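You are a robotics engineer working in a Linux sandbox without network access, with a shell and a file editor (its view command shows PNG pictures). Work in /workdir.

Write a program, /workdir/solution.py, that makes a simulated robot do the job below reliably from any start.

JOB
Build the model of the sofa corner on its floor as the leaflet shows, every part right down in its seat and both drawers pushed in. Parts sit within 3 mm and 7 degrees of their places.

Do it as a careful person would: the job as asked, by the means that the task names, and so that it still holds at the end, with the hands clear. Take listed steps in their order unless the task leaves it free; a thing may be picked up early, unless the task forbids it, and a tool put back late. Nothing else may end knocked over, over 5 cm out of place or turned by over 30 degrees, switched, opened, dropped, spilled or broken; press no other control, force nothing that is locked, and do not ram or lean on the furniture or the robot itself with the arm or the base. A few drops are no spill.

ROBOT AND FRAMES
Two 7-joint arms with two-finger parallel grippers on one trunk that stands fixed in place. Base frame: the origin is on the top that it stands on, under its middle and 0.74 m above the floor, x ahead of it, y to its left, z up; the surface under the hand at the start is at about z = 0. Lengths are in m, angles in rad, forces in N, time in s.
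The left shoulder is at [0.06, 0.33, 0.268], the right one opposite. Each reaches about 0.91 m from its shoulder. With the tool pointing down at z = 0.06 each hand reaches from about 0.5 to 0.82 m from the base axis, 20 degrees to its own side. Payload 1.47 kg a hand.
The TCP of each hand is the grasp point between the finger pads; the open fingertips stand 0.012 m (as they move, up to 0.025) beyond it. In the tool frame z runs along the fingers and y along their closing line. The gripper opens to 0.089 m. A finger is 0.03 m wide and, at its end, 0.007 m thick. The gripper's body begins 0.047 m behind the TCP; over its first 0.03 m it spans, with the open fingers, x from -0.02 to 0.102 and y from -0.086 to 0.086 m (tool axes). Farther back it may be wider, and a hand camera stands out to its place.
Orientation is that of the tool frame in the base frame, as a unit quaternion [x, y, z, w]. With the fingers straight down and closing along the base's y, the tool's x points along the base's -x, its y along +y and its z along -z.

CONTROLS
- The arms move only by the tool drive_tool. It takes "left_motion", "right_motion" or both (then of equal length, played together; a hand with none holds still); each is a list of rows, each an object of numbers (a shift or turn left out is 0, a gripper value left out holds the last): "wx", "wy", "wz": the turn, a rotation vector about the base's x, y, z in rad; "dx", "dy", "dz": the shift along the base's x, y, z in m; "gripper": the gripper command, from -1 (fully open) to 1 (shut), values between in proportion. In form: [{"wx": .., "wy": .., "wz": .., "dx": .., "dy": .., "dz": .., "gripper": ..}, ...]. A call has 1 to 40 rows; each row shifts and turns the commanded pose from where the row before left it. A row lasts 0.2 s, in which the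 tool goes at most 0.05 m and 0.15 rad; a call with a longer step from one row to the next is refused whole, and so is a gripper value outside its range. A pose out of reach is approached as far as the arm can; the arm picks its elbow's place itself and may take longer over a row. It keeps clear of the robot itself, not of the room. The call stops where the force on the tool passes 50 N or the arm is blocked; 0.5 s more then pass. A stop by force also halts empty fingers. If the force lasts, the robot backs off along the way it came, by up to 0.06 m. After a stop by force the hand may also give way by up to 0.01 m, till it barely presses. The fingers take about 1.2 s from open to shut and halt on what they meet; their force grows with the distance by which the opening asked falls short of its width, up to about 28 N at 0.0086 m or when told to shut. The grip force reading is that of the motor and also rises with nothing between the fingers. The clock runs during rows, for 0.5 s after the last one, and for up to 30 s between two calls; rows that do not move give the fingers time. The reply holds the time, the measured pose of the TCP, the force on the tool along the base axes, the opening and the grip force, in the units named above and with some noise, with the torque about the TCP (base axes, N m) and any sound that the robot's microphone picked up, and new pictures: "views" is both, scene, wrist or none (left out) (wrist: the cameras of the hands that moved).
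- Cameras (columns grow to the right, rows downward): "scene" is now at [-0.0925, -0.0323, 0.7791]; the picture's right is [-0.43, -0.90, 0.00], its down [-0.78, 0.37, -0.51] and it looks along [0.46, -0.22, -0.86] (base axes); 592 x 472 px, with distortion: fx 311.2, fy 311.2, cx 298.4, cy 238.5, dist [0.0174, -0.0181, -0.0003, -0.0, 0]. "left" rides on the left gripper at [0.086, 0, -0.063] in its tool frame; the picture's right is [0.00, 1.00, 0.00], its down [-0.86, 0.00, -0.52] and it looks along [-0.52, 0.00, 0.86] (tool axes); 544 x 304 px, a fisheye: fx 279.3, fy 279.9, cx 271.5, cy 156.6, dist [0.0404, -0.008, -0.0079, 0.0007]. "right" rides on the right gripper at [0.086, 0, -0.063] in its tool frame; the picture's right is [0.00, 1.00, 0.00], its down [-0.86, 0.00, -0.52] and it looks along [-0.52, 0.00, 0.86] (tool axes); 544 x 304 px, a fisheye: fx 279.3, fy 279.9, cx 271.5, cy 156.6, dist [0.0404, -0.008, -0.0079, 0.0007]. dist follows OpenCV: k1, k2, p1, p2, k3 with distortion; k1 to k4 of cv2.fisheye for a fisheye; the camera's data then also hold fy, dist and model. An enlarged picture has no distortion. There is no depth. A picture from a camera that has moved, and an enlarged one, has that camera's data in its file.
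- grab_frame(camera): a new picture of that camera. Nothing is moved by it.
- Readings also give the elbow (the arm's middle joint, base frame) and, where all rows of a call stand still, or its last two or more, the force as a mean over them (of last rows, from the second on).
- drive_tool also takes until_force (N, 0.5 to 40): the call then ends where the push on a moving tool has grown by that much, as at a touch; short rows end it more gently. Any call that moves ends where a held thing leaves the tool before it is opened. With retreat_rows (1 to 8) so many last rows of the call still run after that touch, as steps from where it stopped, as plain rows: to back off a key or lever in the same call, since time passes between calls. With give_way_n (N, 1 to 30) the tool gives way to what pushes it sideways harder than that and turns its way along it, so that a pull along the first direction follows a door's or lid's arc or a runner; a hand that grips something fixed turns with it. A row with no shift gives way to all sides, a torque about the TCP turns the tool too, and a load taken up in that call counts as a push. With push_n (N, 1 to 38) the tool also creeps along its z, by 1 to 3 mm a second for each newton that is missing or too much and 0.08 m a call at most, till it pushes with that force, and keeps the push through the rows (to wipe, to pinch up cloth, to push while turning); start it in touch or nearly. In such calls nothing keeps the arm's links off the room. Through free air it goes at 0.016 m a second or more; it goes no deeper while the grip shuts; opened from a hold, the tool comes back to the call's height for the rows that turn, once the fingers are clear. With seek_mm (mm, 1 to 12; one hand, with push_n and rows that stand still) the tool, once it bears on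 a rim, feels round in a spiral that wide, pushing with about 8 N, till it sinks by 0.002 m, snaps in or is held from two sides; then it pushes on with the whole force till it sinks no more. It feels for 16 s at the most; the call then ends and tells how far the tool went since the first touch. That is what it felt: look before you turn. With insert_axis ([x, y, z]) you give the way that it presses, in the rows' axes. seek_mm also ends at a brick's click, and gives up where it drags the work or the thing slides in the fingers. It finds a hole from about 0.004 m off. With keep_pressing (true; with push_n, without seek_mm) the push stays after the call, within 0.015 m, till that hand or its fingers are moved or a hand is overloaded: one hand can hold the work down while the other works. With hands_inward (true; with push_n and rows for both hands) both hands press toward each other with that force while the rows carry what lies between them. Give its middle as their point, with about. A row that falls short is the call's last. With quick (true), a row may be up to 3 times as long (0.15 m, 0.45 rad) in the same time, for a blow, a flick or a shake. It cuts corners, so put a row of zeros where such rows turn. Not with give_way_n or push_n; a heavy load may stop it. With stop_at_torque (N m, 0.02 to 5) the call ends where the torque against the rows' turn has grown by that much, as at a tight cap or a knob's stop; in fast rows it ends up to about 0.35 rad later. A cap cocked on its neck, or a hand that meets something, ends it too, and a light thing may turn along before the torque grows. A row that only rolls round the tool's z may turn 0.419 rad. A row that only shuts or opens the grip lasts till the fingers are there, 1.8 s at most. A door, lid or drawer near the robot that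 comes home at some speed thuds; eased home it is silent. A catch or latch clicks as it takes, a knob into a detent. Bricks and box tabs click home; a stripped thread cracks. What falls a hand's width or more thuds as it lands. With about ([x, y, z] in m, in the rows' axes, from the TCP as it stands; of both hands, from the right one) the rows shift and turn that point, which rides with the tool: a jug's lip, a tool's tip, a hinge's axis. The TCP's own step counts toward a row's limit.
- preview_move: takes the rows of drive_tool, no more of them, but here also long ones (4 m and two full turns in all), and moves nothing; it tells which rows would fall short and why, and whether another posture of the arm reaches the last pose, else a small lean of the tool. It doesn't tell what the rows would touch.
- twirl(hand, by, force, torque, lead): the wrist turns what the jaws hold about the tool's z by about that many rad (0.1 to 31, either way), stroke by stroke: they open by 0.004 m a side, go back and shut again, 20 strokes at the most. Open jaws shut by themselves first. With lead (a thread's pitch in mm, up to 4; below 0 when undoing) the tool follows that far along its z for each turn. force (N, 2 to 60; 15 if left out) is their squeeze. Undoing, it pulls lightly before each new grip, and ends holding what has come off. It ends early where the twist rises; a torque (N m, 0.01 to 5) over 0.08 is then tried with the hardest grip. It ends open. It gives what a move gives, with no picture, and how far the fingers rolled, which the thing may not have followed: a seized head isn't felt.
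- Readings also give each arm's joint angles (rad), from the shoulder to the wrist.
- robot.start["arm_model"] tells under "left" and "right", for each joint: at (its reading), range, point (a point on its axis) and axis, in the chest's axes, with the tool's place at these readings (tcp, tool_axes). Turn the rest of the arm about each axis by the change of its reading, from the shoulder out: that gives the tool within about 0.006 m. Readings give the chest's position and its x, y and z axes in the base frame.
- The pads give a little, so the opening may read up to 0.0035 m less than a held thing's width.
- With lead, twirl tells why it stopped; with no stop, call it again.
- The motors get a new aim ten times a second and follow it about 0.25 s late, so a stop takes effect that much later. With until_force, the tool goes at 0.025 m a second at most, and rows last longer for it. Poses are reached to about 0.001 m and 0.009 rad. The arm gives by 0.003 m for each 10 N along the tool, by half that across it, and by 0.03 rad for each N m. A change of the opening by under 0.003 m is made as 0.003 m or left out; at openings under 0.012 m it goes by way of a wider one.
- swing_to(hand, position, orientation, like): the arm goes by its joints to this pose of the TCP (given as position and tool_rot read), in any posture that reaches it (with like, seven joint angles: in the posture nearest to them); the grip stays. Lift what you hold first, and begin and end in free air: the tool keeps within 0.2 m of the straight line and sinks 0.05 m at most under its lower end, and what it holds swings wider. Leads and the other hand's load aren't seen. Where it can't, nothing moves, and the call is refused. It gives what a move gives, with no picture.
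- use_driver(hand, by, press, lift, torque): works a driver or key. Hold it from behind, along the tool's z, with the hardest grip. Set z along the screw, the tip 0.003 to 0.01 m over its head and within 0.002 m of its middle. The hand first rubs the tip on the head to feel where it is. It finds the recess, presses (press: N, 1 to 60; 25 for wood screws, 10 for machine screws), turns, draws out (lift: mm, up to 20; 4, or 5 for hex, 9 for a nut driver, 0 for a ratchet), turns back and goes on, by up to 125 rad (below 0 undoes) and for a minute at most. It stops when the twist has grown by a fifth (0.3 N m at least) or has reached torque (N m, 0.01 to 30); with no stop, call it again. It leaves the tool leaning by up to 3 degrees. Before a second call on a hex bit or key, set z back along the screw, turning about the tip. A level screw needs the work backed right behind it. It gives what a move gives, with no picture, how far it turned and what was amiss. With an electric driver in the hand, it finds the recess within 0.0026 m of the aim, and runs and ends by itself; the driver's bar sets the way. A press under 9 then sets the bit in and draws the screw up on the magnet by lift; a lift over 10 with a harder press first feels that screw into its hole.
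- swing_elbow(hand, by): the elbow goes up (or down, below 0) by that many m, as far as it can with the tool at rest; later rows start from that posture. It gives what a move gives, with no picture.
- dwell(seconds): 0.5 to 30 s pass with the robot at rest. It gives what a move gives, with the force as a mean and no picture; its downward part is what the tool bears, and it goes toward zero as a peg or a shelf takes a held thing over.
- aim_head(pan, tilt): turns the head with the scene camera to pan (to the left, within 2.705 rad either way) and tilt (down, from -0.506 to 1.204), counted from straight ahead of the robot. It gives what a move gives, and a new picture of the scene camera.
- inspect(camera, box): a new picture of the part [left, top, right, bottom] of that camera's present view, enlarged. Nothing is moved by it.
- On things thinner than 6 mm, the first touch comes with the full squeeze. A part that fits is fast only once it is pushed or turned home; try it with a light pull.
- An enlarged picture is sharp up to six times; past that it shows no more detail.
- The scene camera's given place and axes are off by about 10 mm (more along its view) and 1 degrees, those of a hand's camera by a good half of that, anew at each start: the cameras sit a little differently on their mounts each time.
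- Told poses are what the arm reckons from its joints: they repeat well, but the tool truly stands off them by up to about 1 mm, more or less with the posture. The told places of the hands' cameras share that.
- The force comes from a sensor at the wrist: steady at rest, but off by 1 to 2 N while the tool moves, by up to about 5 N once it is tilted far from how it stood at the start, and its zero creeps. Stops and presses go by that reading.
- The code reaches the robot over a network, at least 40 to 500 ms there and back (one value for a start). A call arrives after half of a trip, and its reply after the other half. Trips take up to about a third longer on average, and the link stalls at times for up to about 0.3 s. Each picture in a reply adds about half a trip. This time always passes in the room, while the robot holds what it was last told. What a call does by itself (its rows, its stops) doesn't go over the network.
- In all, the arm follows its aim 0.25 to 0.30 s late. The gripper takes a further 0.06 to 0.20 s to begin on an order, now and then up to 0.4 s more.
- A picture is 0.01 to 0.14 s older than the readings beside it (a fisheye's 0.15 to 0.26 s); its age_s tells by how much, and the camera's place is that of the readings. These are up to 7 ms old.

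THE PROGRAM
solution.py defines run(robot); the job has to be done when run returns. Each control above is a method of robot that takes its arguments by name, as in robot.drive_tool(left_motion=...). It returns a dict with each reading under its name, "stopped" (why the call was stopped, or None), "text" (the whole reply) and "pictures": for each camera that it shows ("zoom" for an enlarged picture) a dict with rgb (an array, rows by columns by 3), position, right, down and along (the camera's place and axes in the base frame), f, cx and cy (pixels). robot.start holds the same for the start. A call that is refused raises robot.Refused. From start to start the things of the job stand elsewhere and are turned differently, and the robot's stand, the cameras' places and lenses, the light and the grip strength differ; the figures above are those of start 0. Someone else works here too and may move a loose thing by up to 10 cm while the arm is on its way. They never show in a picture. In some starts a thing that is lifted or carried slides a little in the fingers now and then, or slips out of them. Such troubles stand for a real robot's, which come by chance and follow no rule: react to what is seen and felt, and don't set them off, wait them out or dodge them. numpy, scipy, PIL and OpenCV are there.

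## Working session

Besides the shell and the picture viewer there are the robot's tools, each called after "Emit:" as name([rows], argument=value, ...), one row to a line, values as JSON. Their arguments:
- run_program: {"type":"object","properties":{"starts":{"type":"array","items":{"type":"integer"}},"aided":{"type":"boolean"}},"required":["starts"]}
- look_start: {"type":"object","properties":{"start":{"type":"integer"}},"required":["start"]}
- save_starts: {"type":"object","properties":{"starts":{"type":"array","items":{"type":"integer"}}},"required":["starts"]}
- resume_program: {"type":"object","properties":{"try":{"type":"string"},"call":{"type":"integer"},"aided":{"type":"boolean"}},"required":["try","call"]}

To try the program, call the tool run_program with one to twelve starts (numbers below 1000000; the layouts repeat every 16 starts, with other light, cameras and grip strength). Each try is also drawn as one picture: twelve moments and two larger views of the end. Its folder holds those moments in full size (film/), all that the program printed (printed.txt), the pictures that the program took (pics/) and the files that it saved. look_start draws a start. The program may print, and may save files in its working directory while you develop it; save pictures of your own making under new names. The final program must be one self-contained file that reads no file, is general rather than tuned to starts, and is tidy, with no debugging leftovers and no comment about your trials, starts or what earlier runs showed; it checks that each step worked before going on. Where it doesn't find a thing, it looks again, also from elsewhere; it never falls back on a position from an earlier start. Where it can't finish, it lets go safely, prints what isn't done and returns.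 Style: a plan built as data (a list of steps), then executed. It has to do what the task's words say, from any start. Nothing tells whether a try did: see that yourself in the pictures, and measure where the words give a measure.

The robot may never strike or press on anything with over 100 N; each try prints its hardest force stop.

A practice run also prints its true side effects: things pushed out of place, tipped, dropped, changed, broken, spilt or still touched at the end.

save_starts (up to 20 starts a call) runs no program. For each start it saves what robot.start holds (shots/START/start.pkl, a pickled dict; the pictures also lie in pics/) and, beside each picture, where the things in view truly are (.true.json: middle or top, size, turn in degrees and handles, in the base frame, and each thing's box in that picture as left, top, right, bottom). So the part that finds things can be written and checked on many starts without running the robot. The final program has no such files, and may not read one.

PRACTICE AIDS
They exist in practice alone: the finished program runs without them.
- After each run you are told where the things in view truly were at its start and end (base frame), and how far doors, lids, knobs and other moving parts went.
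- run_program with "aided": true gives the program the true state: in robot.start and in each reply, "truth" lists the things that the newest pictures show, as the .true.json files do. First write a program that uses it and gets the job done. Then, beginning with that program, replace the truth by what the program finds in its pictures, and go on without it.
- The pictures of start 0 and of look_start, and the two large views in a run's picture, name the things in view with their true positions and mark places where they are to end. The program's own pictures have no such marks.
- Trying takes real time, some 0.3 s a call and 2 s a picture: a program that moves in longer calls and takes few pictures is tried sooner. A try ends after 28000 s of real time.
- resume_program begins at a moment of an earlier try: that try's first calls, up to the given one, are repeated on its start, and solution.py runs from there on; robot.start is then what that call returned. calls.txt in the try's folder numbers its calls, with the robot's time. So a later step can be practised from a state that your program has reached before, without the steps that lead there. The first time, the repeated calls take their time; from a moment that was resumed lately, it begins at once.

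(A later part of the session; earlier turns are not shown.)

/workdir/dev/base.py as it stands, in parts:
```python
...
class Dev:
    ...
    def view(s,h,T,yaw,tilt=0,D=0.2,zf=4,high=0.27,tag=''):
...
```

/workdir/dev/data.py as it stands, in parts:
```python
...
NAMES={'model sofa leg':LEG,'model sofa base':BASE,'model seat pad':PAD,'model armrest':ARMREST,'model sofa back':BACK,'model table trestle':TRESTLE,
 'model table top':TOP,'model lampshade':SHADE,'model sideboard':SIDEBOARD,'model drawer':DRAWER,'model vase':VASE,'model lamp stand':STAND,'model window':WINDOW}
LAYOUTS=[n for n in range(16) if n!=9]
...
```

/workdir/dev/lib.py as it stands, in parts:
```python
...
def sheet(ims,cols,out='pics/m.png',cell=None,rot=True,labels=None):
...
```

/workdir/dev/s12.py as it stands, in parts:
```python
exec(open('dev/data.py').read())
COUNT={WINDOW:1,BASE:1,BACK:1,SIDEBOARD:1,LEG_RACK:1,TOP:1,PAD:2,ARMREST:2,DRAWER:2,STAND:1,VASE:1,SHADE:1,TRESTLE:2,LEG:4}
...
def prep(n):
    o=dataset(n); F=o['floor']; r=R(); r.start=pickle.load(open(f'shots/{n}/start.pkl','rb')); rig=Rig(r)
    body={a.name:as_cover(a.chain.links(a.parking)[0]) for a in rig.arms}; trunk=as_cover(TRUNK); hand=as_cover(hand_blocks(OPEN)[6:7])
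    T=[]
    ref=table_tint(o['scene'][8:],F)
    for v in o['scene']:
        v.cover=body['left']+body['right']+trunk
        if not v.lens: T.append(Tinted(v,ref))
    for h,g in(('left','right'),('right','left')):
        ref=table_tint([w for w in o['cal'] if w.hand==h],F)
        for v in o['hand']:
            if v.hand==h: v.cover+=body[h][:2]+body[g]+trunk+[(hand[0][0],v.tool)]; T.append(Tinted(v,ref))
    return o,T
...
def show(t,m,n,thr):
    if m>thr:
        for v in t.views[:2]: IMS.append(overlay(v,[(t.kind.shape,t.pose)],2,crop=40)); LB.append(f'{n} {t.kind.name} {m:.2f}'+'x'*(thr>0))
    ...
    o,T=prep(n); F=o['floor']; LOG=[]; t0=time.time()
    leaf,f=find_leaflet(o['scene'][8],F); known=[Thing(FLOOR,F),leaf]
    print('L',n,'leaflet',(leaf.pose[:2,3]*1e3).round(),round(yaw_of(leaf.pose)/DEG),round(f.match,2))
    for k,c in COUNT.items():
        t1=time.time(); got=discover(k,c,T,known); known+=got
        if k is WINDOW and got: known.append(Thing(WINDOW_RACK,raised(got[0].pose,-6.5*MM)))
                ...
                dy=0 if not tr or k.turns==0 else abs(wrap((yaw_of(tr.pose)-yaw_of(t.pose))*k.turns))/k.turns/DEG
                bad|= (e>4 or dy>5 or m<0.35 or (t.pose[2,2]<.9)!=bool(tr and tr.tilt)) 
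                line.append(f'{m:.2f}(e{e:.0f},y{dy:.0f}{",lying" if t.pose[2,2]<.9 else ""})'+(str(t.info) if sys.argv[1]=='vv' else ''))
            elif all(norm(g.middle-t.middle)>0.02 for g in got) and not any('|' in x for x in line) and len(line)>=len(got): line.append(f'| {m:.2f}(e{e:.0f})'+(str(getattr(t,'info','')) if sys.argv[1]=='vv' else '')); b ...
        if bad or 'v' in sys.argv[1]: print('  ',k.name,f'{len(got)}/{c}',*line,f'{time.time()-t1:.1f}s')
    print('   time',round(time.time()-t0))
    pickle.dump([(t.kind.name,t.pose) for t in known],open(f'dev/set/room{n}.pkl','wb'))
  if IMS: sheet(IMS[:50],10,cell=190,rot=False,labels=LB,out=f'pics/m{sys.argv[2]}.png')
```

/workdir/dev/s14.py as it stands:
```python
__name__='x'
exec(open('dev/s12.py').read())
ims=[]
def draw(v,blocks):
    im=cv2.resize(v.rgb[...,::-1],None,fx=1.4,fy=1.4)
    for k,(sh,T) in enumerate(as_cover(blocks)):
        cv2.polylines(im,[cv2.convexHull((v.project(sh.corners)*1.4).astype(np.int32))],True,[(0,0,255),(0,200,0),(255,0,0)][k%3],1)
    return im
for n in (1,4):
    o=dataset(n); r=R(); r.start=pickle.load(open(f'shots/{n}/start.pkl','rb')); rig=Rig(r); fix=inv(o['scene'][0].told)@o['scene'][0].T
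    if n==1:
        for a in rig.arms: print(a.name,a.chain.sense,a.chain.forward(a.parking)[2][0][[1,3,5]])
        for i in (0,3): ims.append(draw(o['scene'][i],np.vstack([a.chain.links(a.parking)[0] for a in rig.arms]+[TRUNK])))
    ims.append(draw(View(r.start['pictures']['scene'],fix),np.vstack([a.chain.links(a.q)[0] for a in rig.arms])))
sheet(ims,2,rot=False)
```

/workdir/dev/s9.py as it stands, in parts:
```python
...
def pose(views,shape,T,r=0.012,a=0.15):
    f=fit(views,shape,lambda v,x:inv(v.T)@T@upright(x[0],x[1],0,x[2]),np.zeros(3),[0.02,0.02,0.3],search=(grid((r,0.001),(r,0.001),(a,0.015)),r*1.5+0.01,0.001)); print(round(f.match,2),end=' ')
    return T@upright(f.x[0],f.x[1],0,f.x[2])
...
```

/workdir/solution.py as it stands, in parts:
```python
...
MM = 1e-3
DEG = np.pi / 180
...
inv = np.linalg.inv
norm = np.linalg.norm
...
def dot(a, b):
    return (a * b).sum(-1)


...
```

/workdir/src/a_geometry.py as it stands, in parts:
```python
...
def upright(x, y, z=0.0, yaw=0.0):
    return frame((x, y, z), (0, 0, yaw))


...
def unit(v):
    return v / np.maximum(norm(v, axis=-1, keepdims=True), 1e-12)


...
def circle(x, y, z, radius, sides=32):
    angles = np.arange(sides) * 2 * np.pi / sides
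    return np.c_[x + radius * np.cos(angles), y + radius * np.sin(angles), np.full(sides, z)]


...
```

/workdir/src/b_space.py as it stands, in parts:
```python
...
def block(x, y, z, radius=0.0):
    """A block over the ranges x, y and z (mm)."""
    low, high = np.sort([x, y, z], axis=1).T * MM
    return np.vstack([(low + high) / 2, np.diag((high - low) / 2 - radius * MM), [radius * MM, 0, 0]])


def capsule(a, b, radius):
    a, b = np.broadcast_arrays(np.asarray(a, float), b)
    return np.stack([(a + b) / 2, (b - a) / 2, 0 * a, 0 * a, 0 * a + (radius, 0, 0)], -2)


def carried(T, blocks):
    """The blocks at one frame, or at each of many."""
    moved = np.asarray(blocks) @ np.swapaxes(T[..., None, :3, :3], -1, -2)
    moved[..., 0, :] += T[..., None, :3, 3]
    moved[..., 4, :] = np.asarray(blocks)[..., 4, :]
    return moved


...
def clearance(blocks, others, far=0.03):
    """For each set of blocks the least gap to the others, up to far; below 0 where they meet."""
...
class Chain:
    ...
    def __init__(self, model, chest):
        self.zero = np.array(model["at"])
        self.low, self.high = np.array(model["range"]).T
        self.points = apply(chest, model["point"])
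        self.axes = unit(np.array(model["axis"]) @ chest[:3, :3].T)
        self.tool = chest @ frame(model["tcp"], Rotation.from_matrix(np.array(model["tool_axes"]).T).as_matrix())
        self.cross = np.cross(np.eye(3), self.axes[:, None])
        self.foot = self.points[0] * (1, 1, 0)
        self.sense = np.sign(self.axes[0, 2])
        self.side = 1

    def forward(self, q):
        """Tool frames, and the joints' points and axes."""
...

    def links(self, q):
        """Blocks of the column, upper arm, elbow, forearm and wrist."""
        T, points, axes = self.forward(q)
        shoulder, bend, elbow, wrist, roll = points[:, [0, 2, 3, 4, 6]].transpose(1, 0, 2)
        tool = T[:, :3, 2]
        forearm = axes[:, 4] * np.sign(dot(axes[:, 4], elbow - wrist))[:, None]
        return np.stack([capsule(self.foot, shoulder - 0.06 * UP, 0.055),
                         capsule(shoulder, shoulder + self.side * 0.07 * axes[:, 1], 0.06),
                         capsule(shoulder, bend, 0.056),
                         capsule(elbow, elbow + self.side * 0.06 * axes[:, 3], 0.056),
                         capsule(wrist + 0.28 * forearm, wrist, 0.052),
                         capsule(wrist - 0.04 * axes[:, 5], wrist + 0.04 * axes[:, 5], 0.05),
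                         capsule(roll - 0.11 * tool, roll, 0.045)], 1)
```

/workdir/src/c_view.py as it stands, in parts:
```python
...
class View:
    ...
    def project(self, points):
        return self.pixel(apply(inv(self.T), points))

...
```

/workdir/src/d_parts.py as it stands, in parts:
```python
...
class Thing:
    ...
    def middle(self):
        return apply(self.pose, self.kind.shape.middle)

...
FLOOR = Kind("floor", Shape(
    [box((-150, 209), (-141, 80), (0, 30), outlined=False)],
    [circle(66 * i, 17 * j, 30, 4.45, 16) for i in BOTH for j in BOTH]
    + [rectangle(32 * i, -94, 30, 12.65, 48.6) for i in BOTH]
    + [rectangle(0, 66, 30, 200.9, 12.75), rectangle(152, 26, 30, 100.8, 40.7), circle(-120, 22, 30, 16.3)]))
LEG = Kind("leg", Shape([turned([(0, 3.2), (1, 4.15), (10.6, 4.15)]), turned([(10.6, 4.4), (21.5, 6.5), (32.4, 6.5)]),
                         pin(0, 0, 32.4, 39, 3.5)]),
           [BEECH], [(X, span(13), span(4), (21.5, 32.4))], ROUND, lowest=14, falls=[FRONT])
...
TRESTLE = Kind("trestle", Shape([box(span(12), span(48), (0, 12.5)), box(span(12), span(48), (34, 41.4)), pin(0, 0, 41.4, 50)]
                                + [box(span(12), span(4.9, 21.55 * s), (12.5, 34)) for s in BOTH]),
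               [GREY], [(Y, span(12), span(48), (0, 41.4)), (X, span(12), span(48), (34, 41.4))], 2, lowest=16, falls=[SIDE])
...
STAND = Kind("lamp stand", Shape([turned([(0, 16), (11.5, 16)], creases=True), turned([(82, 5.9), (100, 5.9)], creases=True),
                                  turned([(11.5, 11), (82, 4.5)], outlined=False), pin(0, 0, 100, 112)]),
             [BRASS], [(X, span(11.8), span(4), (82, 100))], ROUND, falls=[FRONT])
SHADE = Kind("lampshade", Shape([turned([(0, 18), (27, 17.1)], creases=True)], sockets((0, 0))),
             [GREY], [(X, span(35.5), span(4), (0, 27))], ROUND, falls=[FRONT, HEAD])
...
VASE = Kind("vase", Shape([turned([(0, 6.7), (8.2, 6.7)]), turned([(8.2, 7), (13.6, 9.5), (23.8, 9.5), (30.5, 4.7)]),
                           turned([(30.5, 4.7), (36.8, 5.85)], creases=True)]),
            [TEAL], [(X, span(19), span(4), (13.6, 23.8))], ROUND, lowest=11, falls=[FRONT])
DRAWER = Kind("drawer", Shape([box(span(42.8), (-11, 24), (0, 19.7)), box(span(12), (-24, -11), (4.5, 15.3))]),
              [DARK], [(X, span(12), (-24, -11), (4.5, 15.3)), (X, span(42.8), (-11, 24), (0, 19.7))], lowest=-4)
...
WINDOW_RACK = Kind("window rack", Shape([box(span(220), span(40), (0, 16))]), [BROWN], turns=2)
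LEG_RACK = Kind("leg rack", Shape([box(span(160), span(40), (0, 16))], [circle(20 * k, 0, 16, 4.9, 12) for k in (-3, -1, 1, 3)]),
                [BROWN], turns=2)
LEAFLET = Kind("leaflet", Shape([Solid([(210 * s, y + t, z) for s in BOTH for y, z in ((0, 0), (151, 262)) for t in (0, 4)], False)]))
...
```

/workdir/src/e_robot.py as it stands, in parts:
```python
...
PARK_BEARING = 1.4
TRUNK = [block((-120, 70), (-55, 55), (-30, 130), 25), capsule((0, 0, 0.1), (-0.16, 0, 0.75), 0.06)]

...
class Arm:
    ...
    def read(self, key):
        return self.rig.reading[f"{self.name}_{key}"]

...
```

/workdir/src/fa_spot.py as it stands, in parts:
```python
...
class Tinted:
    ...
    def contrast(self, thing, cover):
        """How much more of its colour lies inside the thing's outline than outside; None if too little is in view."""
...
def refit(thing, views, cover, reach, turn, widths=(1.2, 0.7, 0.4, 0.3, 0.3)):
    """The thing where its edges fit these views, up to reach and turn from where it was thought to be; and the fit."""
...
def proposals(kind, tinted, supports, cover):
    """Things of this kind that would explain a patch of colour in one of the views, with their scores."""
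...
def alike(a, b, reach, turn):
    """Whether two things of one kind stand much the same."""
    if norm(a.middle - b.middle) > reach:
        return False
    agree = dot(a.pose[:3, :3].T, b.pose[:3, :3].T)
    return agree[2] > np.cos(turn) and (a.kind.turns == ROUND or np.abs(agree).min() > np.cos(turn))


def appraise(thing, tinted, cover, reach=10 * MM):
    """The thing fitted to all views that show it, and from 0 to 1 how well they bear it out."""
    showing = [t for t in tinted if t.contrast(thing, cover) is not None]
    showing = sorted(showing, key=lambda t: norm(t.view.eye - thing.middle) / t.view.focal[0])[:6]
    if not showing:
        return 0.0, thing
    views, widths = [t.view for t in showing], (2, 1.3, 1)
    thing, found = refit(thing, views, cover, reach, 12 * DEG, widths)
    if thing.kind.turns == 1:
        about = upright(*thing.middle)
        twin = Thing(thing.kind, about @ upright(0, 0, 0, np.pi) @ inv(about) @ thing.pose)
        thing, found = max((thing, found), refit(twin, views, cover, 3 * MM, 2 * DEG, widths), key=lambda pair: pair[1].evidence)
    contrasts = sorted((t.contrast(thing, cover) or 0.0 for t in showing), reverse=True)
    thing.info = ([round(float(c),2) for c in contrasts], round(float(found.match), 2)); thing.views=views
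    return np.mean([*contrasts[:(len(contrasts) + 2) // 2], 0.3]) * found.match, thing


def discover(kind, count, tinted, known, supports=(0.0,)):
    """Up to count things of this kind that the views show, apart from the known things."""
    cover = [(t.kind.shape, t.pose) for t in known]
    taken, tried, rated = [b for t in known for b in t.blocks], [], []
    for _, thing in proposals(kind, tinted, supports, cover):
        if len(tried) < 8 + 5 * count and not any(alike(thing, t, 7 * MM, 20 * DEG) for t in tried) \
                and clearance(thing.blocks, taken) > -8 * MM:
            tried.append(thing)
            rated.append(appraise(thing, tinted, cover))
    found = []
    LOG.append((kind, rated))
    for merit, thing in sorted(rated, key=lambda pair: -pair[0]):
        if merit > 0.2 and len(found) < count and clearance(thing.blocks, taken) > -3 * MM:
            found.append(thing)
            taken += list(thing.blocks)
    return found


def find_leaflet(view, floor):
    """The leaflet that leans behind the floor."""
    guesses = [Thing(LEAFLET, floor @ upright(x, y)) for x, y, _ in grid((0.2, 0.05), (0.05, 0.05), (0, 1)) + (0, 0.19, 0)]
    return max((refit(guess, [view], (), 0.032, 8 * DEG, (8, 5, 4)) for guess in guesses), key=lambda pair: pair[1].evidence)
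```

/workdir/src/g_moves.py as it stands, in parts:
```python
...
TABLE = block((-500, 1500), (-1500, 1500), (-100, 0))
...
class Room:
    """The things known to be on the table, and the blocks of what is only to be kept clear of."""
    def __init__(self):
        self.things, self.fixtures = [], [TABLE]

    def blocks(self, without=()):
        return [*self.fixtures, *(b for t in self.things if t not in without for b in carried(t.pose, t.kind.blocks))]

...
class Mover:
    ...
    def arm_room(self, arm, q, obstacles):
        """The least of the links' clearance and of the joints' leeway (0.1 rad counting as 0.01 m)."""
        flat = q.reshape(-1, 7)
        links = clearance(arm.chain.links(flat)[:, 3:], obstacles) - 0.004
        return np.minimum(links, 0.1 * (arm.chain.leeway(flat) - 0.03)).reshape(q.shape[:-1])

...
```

View /workdir/pics/m.png

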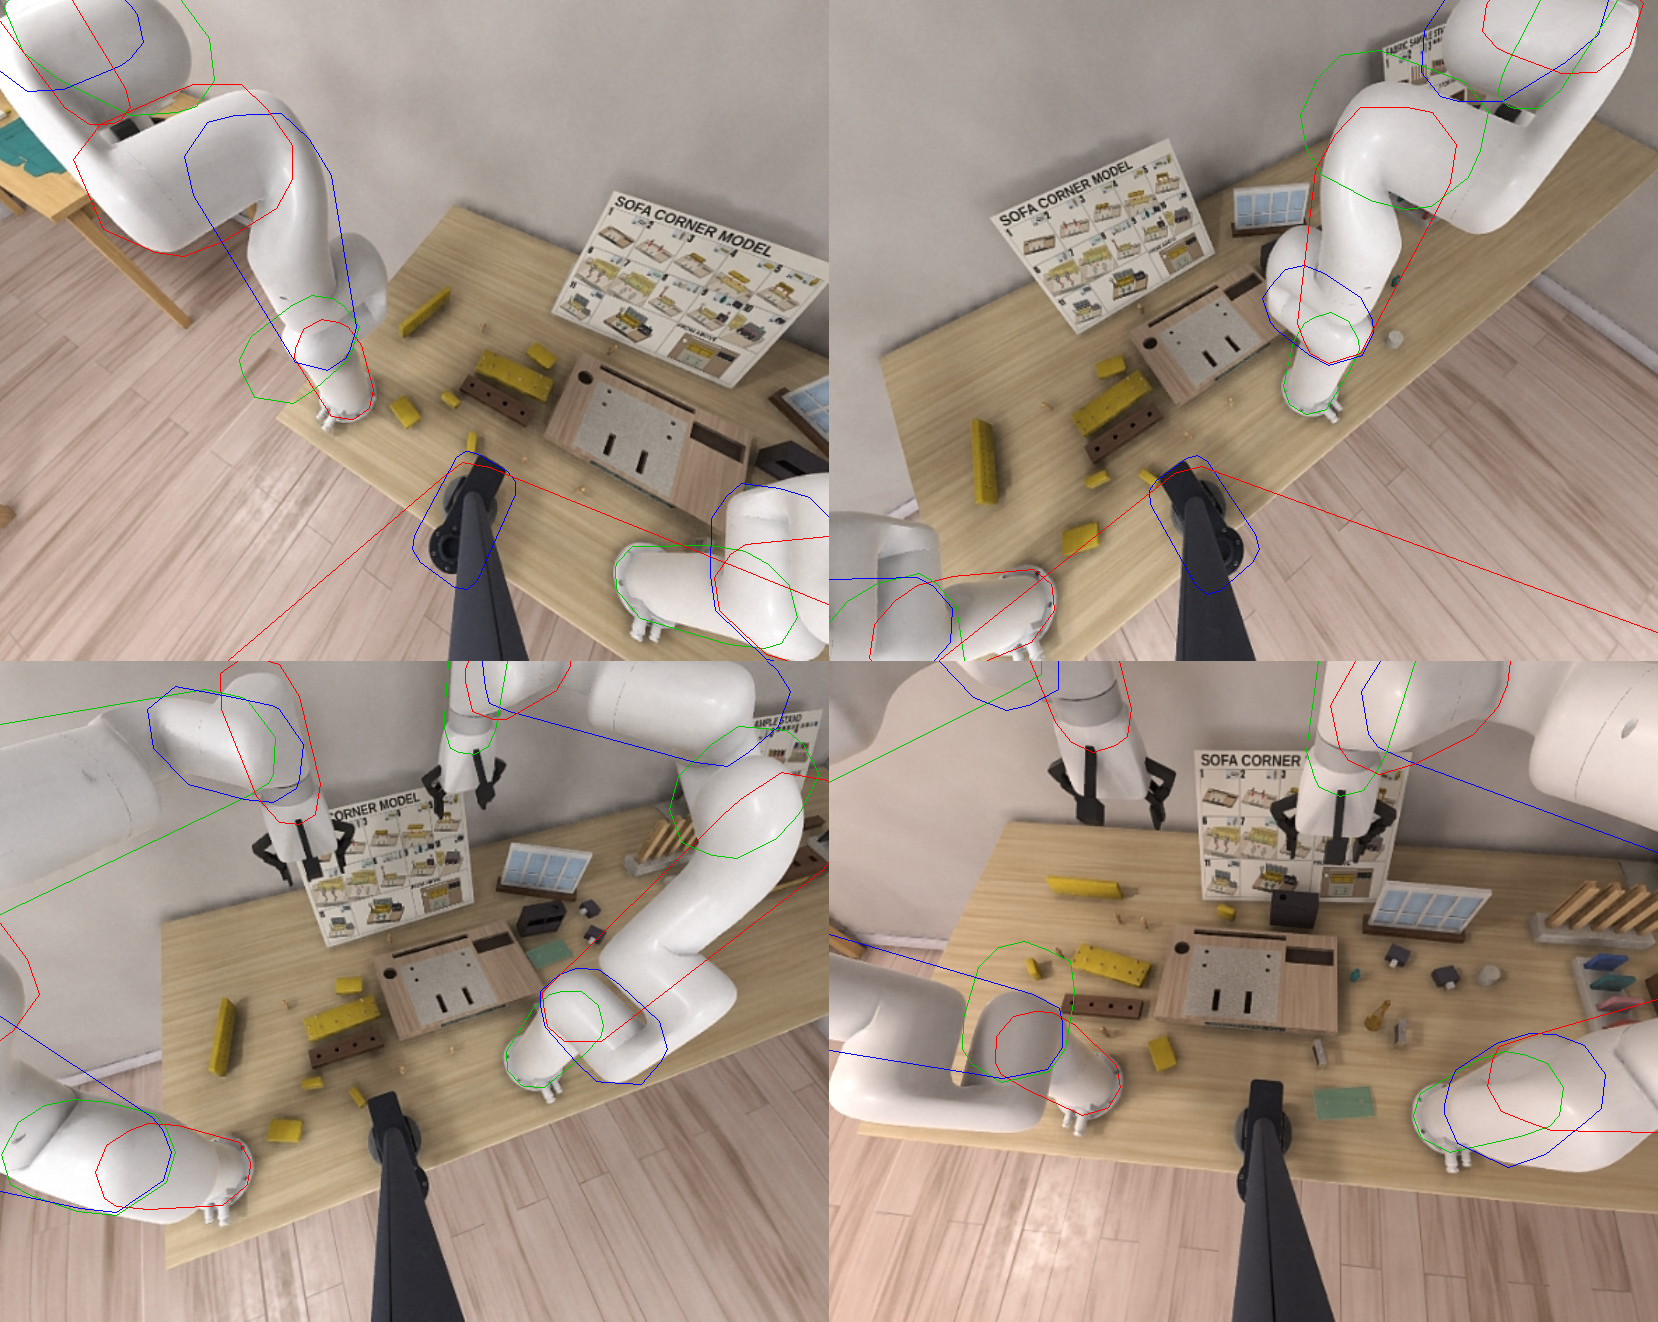

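```bash
cd /workdir && python - <<'E'
s=open('src/b_space.py').read()
a=s.index("    def links(self")
s=s[:a]+'''    def links(self, q):
        """Blocks of the column and upper arm (four), and of the elbow, forearm and wrist."""
        T, points, axes = self.forward(q)
        shoulder, bend, elbow, wrist, roll = points[:, [0, 2, 3, 4, 6]].transpose(1, 0, 2)
        forearm = wrist + 0.2 * axes[:, 4] * np.sign(dot(axes[:, 4], elbow - wrist))[:, None]
        motor, crank = shoulder + self.sense * 0.08 * axes[:, 1], elbow - self.sense * 0.08 * axes[:, 3]
        return np.stack([capsule(self.foot, shoulder, 0.055),
                         capsule(motor, motor + 0.12 * unit(bend - shoulder), 0.055),
                         capsule(shoulder, motor, 0.055),
                         capsule(shoulder, bend, 0.052),
                         capsule(elbow, crank, 0.054),
                         capsule(crank, forearm + 0.7 * (crank - elbow), 0.048),
                         capsule(forearm, wrist, 0.052),
                         capsule(wrist - 0.04 * axes[:, 5], wrist + 0.04 * axes[:, 5], 0.05),
                         capsule(roll - 0.11 * T[:, :3, 2], roll, 0.045)], 1)
'''
s=s.replace("        self.side = 1\n","")
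open('src/b_space.py','w').write(s)
s=open('src/g_moves.py').read().replace("arm.chain.links(flat)[:, 3:]","arm.chain.links(flat)[:, 4:]"); open('src/g_moves.py','w').write(s)
s=open('src/e_robot.py').read().replace("capsule((0, 0, 0.1), (-0.16, 0, 0.75), 0.06)]","capsule((0, 0, 0.1), (-0.135, 0, 0.6), 0.04)]"); open('src/e_robot.py','w').write(s)
E
sed -i 's/sheet(ims,2,rot=False)/sheet(ims,4,rot=False,cell=480)/' dev/s14.py; rm -f pics/m.png; python dev/s14.py >/dev/null
```

```text
(no output)
```

View /workdir/pics/m.png

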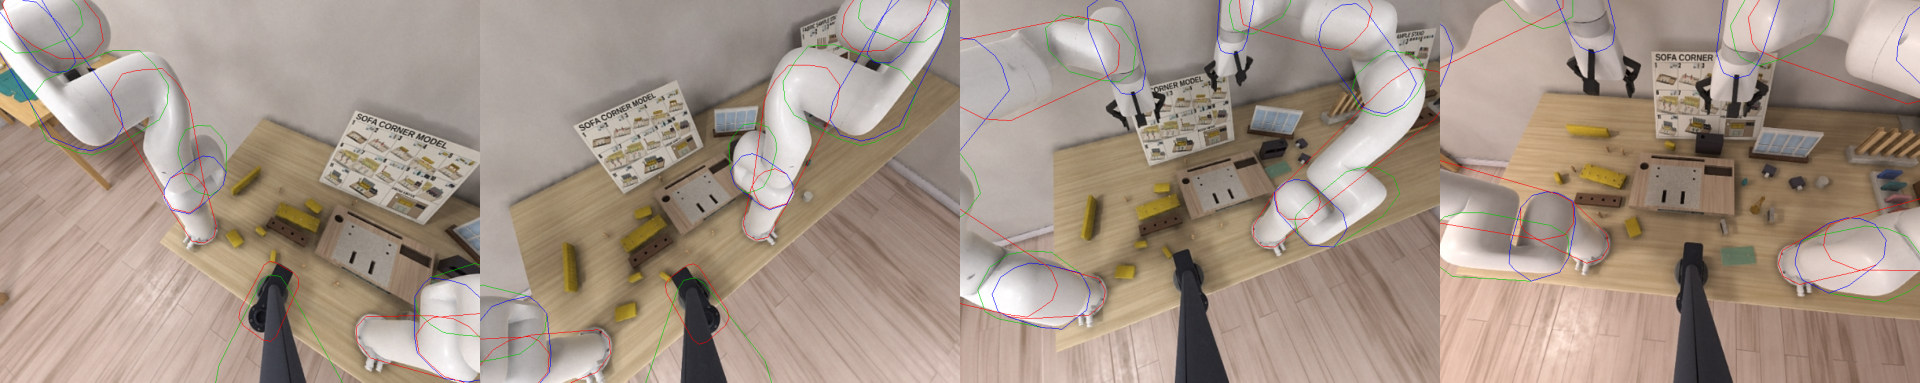

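```bash
cd /workdir && python - <<'E'
s=open('src/fa_spot.py').read()
a=s.index("def appraise"); b=s.index("def find_leaflet")
s=s[:a]+'''def appraise(thing, tinted, cover, reach=10 * MM):
    """The thing fitted to the views that show it from different sides, and from 0 to 1 how well they bear it out."""
    showing, sides = [], []
    for seen in sorted(tinted, key=lambda t: norm(t.view.project(thing.middle) / t.view.size - 0.5)):
        side = unit(seen.view.eye - thing.middle)
        if len(showing) < 5 and all(side @ other < 0.995 for other in sides) and seen.contrast(thing, cover) is not None:
            showing.append(seen)
            sides.append(side)
    if not showing:
        return 0.0, thing
    views, widths = [seen.view for seen in showing], (2, 1.3, 1)
    thing, found = refit(thing, views, cover, reach, 12 * DEG, widths)
    if thing.kind.turns == 1:
        about = upright(*thing.middle)
        twin = Thing(thing.kind, about @ upright(0, 0, 0, np.pi) @ inv(about) @ thing.pose)
        thing, found = max((thing, found), refit(twin, views, cover, 3 * MM, 2 * DEG, widths), key=lambda pair: pair[1].evidence)
    contrasts = [seen.contrast(thing, cover) or 0.0 for seen in showing]
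    thing.info = ([round(float(c),2) for c in contrasts], round(float(found.match), 2)); thing.views=views
    return np.mean(np.clip([*contrasts, 0.2], 0, 0.6)) / 0.6 * found.match ** 2, thing


def discover(kind, count, tinted, room, supports=(0.0,)):
    """Add up to count things of this kind that the views show to the room."""
    cover, taken, tried, rated = room.cover(), room.blocks(), [], []
    for _, thing in proposals(kind, tinted, supports, cover):
        if len(tried) < 6 + 4 * count and not any(alike(thing, t, 7 * MM, 20 * DEG) for t in tried) \\
                and clearance(thing.blocks, taken) > -8 * MM:
            tried.append(thing)
            rated.append(appraise(thing, tinted, cover))
    found = []
    LOG.append((kind, [r for r in rated if clearance(r[1].blocks, taken) > -3 * MM]))
    for merit, thing in sorted(rated, key=lambda pair: -pair[0]):
        if merit > 0.15 and len(found) < count and clearance(thing.blocks, room.blocks()) > -3 * MM:
            found.append(thing)
            room.things.append(thing)
    return found


'''+s[b:]
open('src/fa_spot.py','w').write(s)
s=open('src/g_moves.py').read()
s=s.replace("self.things, self.fixtures = [], [TABLE]","self.things, self.fixtures = [], [TABLE]").replace("for b in carried(t.pose, t.kind.blocks))]","for b in t.blocks)]")
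open('src/g_moves.py','w').write(s)
s=open('dev/s12.py').read()
s=s.replace("known=[Thing(FLOOR,F),leaf]","room=Room(); known=room.things; known+=[Thing(FLOOR,F),leaf]; room.fixtures+=[block((-40,45),(-40,40),(-30,130),25)]+[capsule((.06,y,0),(.06,y,.2),.06) for y in(-.33,.33)]")
s=s.replace("got=discover(k,c,T,known); known+=got","got=discover(k,c,T,room)").replace("body[h][:2]","body[h][:3]").replace("m<0.35","m<0.3").replace("bad|=m>0.2; show(t,m,n,0.15)","bad|=m>0.2; show(t,m,n,0.2 if len(got)==c else 0.01)")
s=s.replace("(str(t.info) if sys.argv[1]=='vv' else '')","(str(t.info) if sys.argv[1]=='vv' or m<.3 else '')").replace("bad|= (e>4","bad|= (4<e<(1e9 if k not in(DRAWER,VASE) else 15)").replace("or dy>5","or (dy>5 and e<15)")
s=s.replace("v.cover+=body","v.bounds[1,1]=min(v.bounds[1,1],v.centre[1]+0.68*v.focal[1]); v.cover+=body")
open('dev/s12.py','w').write(s)
E
export OMP_NUM_THREADS=1; (python dev/s12.py q 0 1 2 3 4 5 6 7 > /tmp/a.txt 2>&1 & python dev/s12.py q 8 10 11 12 13 14 15 > /tmp/b.txt 2>&1; wait); cat /tmp/a.txt /tmp/b.txt
```

```text
L 0 leaflet [ 509. -203.] -94 0.99
   trestle 1/2 0.27(e1,y0)([0.3, 0.39, 0.0], 0.85) | 0.11(e4) 2.6s
   leg 4/4 0.60(e0,y0) 0.41(e2,y0) 0.34(e1,y0) 0.28(e0,y0)([0.56, 0.45], 0.65) | 0.07(e365) 3.5s
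   time 30
L 1 leaflet [ 518. -181.] -88 0.99
   base 1/1 0.77(e1,y0) | 0.30(e34) 5.2s
   trestle 2/2 0.21(e1,y1)([0.4, 0.28, 0.39], 0.64) 0.21(e1,y1)([0.46, 0.29], 0.63) | 0.04(e1013) 4.1s
   time 37
L 2 leaflet [ 541. -284.] -91 0.98
   window 1/1 0.56(e-1,y0) | 0.24(e-1) 2.5s
   base 1/1 0.76(e1,y0) | 0.35(e31) 4.6s
   back 1/1 0.53(e0,y0) | 0.39(e25) 6.5s
   trestle 2/2 0.30(e1,y1)([0.33, 0.32, 0.43], 0.75) 0.27(e1,y2)([0.36, 0.35, 0.17], 0.77) | 0.05(e26) 2.8s
   time 32
L 3 leaflet [535. -68.] -90 0.99
   back 1/1 0.73(e0,y0) | 0.34(e38) 6.7s
   table top 1/1 0.68(e2,y0) | 0.27(e25) 1.4s
   lampshade 1/1 0.36(e0,y0) | 0.33(e446) 2.6s
   trestle 2/2 0.28(e2,y3)([0.31, 0.51, 0.37], 0.69) 0.25(e1,y0)([0.59, 0.35, 0.22, 0.26], 0.68) | 0.15(e452) 3.3s
   leg 4/4 0.54(e1,y0) 0.51(e1,y0) 0.45(e3,y0) 0.39(e1,y0) | 0.38(e1058) 4.1s
   time 39
L 4 leaflet [531. -28.] -86 0.93
   back 1/1 0.60(e1,y0) | 0.33(e26) 5.7s
   trestle 2/2 0.44(e1,y0) 0.43(e1,y0) | 0.26(e0) 4.2s
   leg 4/4 0.53(e1,y0) 0.49(e0,y0) 0.49(e0,y0) 0.42(e1,y0) | 0.40(e2) 4.3s
   time 41
L 5 leaflet [ 494. -236.] -91 0.99
   back 1/1 0.44(e1,y0) | 0.28(e26) 8.6s
   pad 2/2 0.81(e1,y0) 0.57(e1,y26,lying) | 0.55(e1) 2.9s
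   armrest 2/2 0.66(e1,y1) 0.43(e1,y0) | 0.35(e94) 2.8s
   trestle 2/2 0.32(e2,y0) 0.28(e1,y1)([0.5], 0.7) | 0.07(e1028) 3.3s
   leg 4/4 0.67(e1,y0) 0.62(e0,y0) 0.59(e1,y0) 0.57(e1,y0) | 0.35(e1) 4.3s
   time 39
L 6 leaflet [ 531. -266.] -86 0.96
   lampshade 1/1 0.32(e1,y0,lying) | 0.05(e277) 2.5s
   trestle 2/2 0.35(e1,y0) 0.34(e1,y1) | 0.30(e1) 3.3s
   time 38
L 7 leaflet [543. -42.] -89 0.98
   window 1/1 0.35(e-1,y0) | 0.23(e-1) 3.0s
   back 1/1 0.57(e1,y180) | 0.05(e246) 4.6s
   drawer 2/2 0.34(e-1,y0) 0.24(e-1,y0)([0.55, 0.52], 0.58) | 0.03(e-1) 1.2s
   vase 1/1 0.48(e-1,y0,lying) | 0.21(e-1) 1.1s
   lampshade 1/1 0.40(e276,y0,lying) | 0.38(e1) 2.2s
   trestle 2/2 0.25(e1,y0)([0.53, 0.33, 0.25, 0.35], 0.67) 0.23(e2,y0)([0.5, 0.37, 0.25, 0.44, 0.05], 0.68) | 0.20(e457) 3.6s
   leg 4/4 0.53(e1,y0) 0.44(e2,y0) 0.37(e3,y0) 0.36(e4,y0) | 0.26(e938) 3.0s
   time 35
L 8 leaflet [ 532. -305.] -91 0.98
   base 1/1 0.65(e1,y0) | 0.23(e36) 4.3s
   back 1/1 0.70(e0,y0) | 0.44(e26) 4.8s
   time 30
L 10 leaflet [ 536. -249.] -91 0.98
   window 1/1 0.51(e-1,y0) | 0.25(e-1) 2.9s
   back 1/1 0.81(e1,y0) | 0.53(e23) 6.5s
   drawer 2/2 0.62(e0,y0) 0.46(e13,y180) | 0.28(e90) 0.7s
   trestle 2/2 0.26(e1,y1)([0.26, 0.3, 0.41], 0.73) 0.25(e1,y0)([0.45, 0.19, 0.23], 0.75) | 0.07(e6) 3.7s
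   leg 4/4 0.59(e1,y0) 0.57(e0,y0) 0.26(e0,y0)([0.2, 0.51, 0.34], 0.7) 0.20(e1,y0,lying)([0.33, 0.4, 0.46, 0.46], 0.57) | 0.06(e533) 4.2s
   time 37
L 11 leaflet [ 535. -208.] -93 0.97
   back 1/1 0.64(e0,y0) | 0.42(e26) 6.7s
   pad 2/2 0.87(e0,y0) 0.60(e0,y15,lying) | 0.52(e1) 2.3s
   armrest 2/2 0.67(e1,y1) 0.66(e1,y1) | 0.33(e313) 2.2s
   trestle 2/2 0.28(e1,y1)([0.42, 0.42], 0.69) 0.27(e0,y0)([0.42, 0.42], 0.68) | 0.09(e240) 2.9s
   time 36
L 12 leaflet [545. -17.] -90 0.99
   vase 1/1 0.66(e-1,y0) | 0.22(e-1) 1.1s
   lampshade 1/1 0.49(e1,y0) | 0.32(e157) 2.4s
   trestle 2/2 0.42(e0,y0) 0.42(e0,y0) | 0.38(e1) 4.1s
   leg 4/4 0.60(e2,y0) 0.48(e1,y0) 0.47(e1,y0) 0.46(e0,y0) | 0.25(e1060) 4.0s
   time 40
L 13 leaflet [ 517. -171.] -89 0.99
   window 1/1 0.50(e-1,y0) | 0.28(e-1) 3.0s
   base 1/1 0.67(e2,y0) | 0.31(e36) 5.3s
   back 1/1 0.63(e2,y0) | 0.46(e23) 7.1s
   time 40
L 14 leaflet [ 539. -232.] -92 0.99
   window 1/1 0.46(e-1,y0) | 0.32(e-1) 2.6s
   drawer 2/2 0.45(e-1,y0) 0.30(e-1,y0)([0.57], 0.68) 0.7s
   trestle 1/2 0.22(e0,y0)([0.41], 0.66) | 0.04(e998) 3.2s
   leg 4/4 0.65(e1,y0) 0.64(e1,y0) 0.62(e1,y0) 0.60(e1,y0) | 0.50(e1) 4.4s
   time 38
L 15 leaflet [ 540. -183.] -90 0.92
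   window 1/1 0.44(e-1,y0) | 0.26(e-1) 2.5s
   base 1/1 0.80(e0,y0) | 0.40(e35) 4.8s
   back 1/1 0.76(e1,y0) | 0.26(e50) 5.5s
   table top 1/1 0.51(e1,y0) | 0.23(e24) 0.9s
   time 35
```

```bash
cd /workdir && cat > dev/s15.py <<'E'
exec(open('dev/data.py').read())
K={k.name:k for k in [*NAMES.values(),FLOOR,LEAFLET,LEG_RACK,WINDOW_RACK]}
ims=[]
for n in LAYOUTS:
    R=[Thing(K[a],p) for a,p in pickle.load(open(f'dev/set/room{n}.pkl','rb'))]; F=R[0].pose
    im=np.full((300,480,3),255,np.uint8); f=lambda P:np.c_[(0.72-(P[:,1]-F[1,3]))*310,(0.75-P[:,0])*310+20].astype(np.int32)
    for t in R:
        c=t.corners; cv2.polylines(im,[cv2.convexHull(f(c))],True,(0,0,255) if t.pose[2,2]<.9 else (0,0,0),1)
        if t.kind in(LEG,VASE,SHADE,STAND,TRESTLE,DRAWER): cv2.putText(im,t.kind.name.split()[-1][:2].replace('la','sh'),tuple(map(int,f(t.middle[None])[0]+(5,0))),0,0.35,(255,0,0))
    for y in(-.33,0,.33): cv2.circle(im,tuple(map(int,f(np.array([[.06*(y!=0),y]]))[0])),19 if y else 14,(0,150,0))
    ims.append(im); L=np.array([(inv(F)@t.pose)[:2,3] for t in R[2:]]); print(n,L[:,0].min().round(2),np.sort(L[:,0])[-2:],end='; ')
sheet(ims,4,rot=False,labels=LAYOUTS)
E
rm -f pics/m.png; python dev/s15.py
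```

```text
0 -0.51 [0.49 0.6 ]; 1 -0.51 [0.49 0.55]; 2 -0.48 [0.45 0.5 ]; 3 -0.45 [0.46 0.52]; 4 -0.44 [0.44 0.53]; 5 -0.5 [0.43 0.46]; 6 -0.46 [0.47 0.59]; 7 -0.49 [0.54 0.72]; 8 -0.44 [0.43 0.53]; 10 -0.45 [0.49 0.56]; 11 -0.49 [0.49 0.51]; 12 -0.49 [0.52 0.58]; 13 -0.52 [0.44 0.47]; 14 -0.46 [0.45 0.56]; 15 -0.47 [0.5  0.59]; 
```

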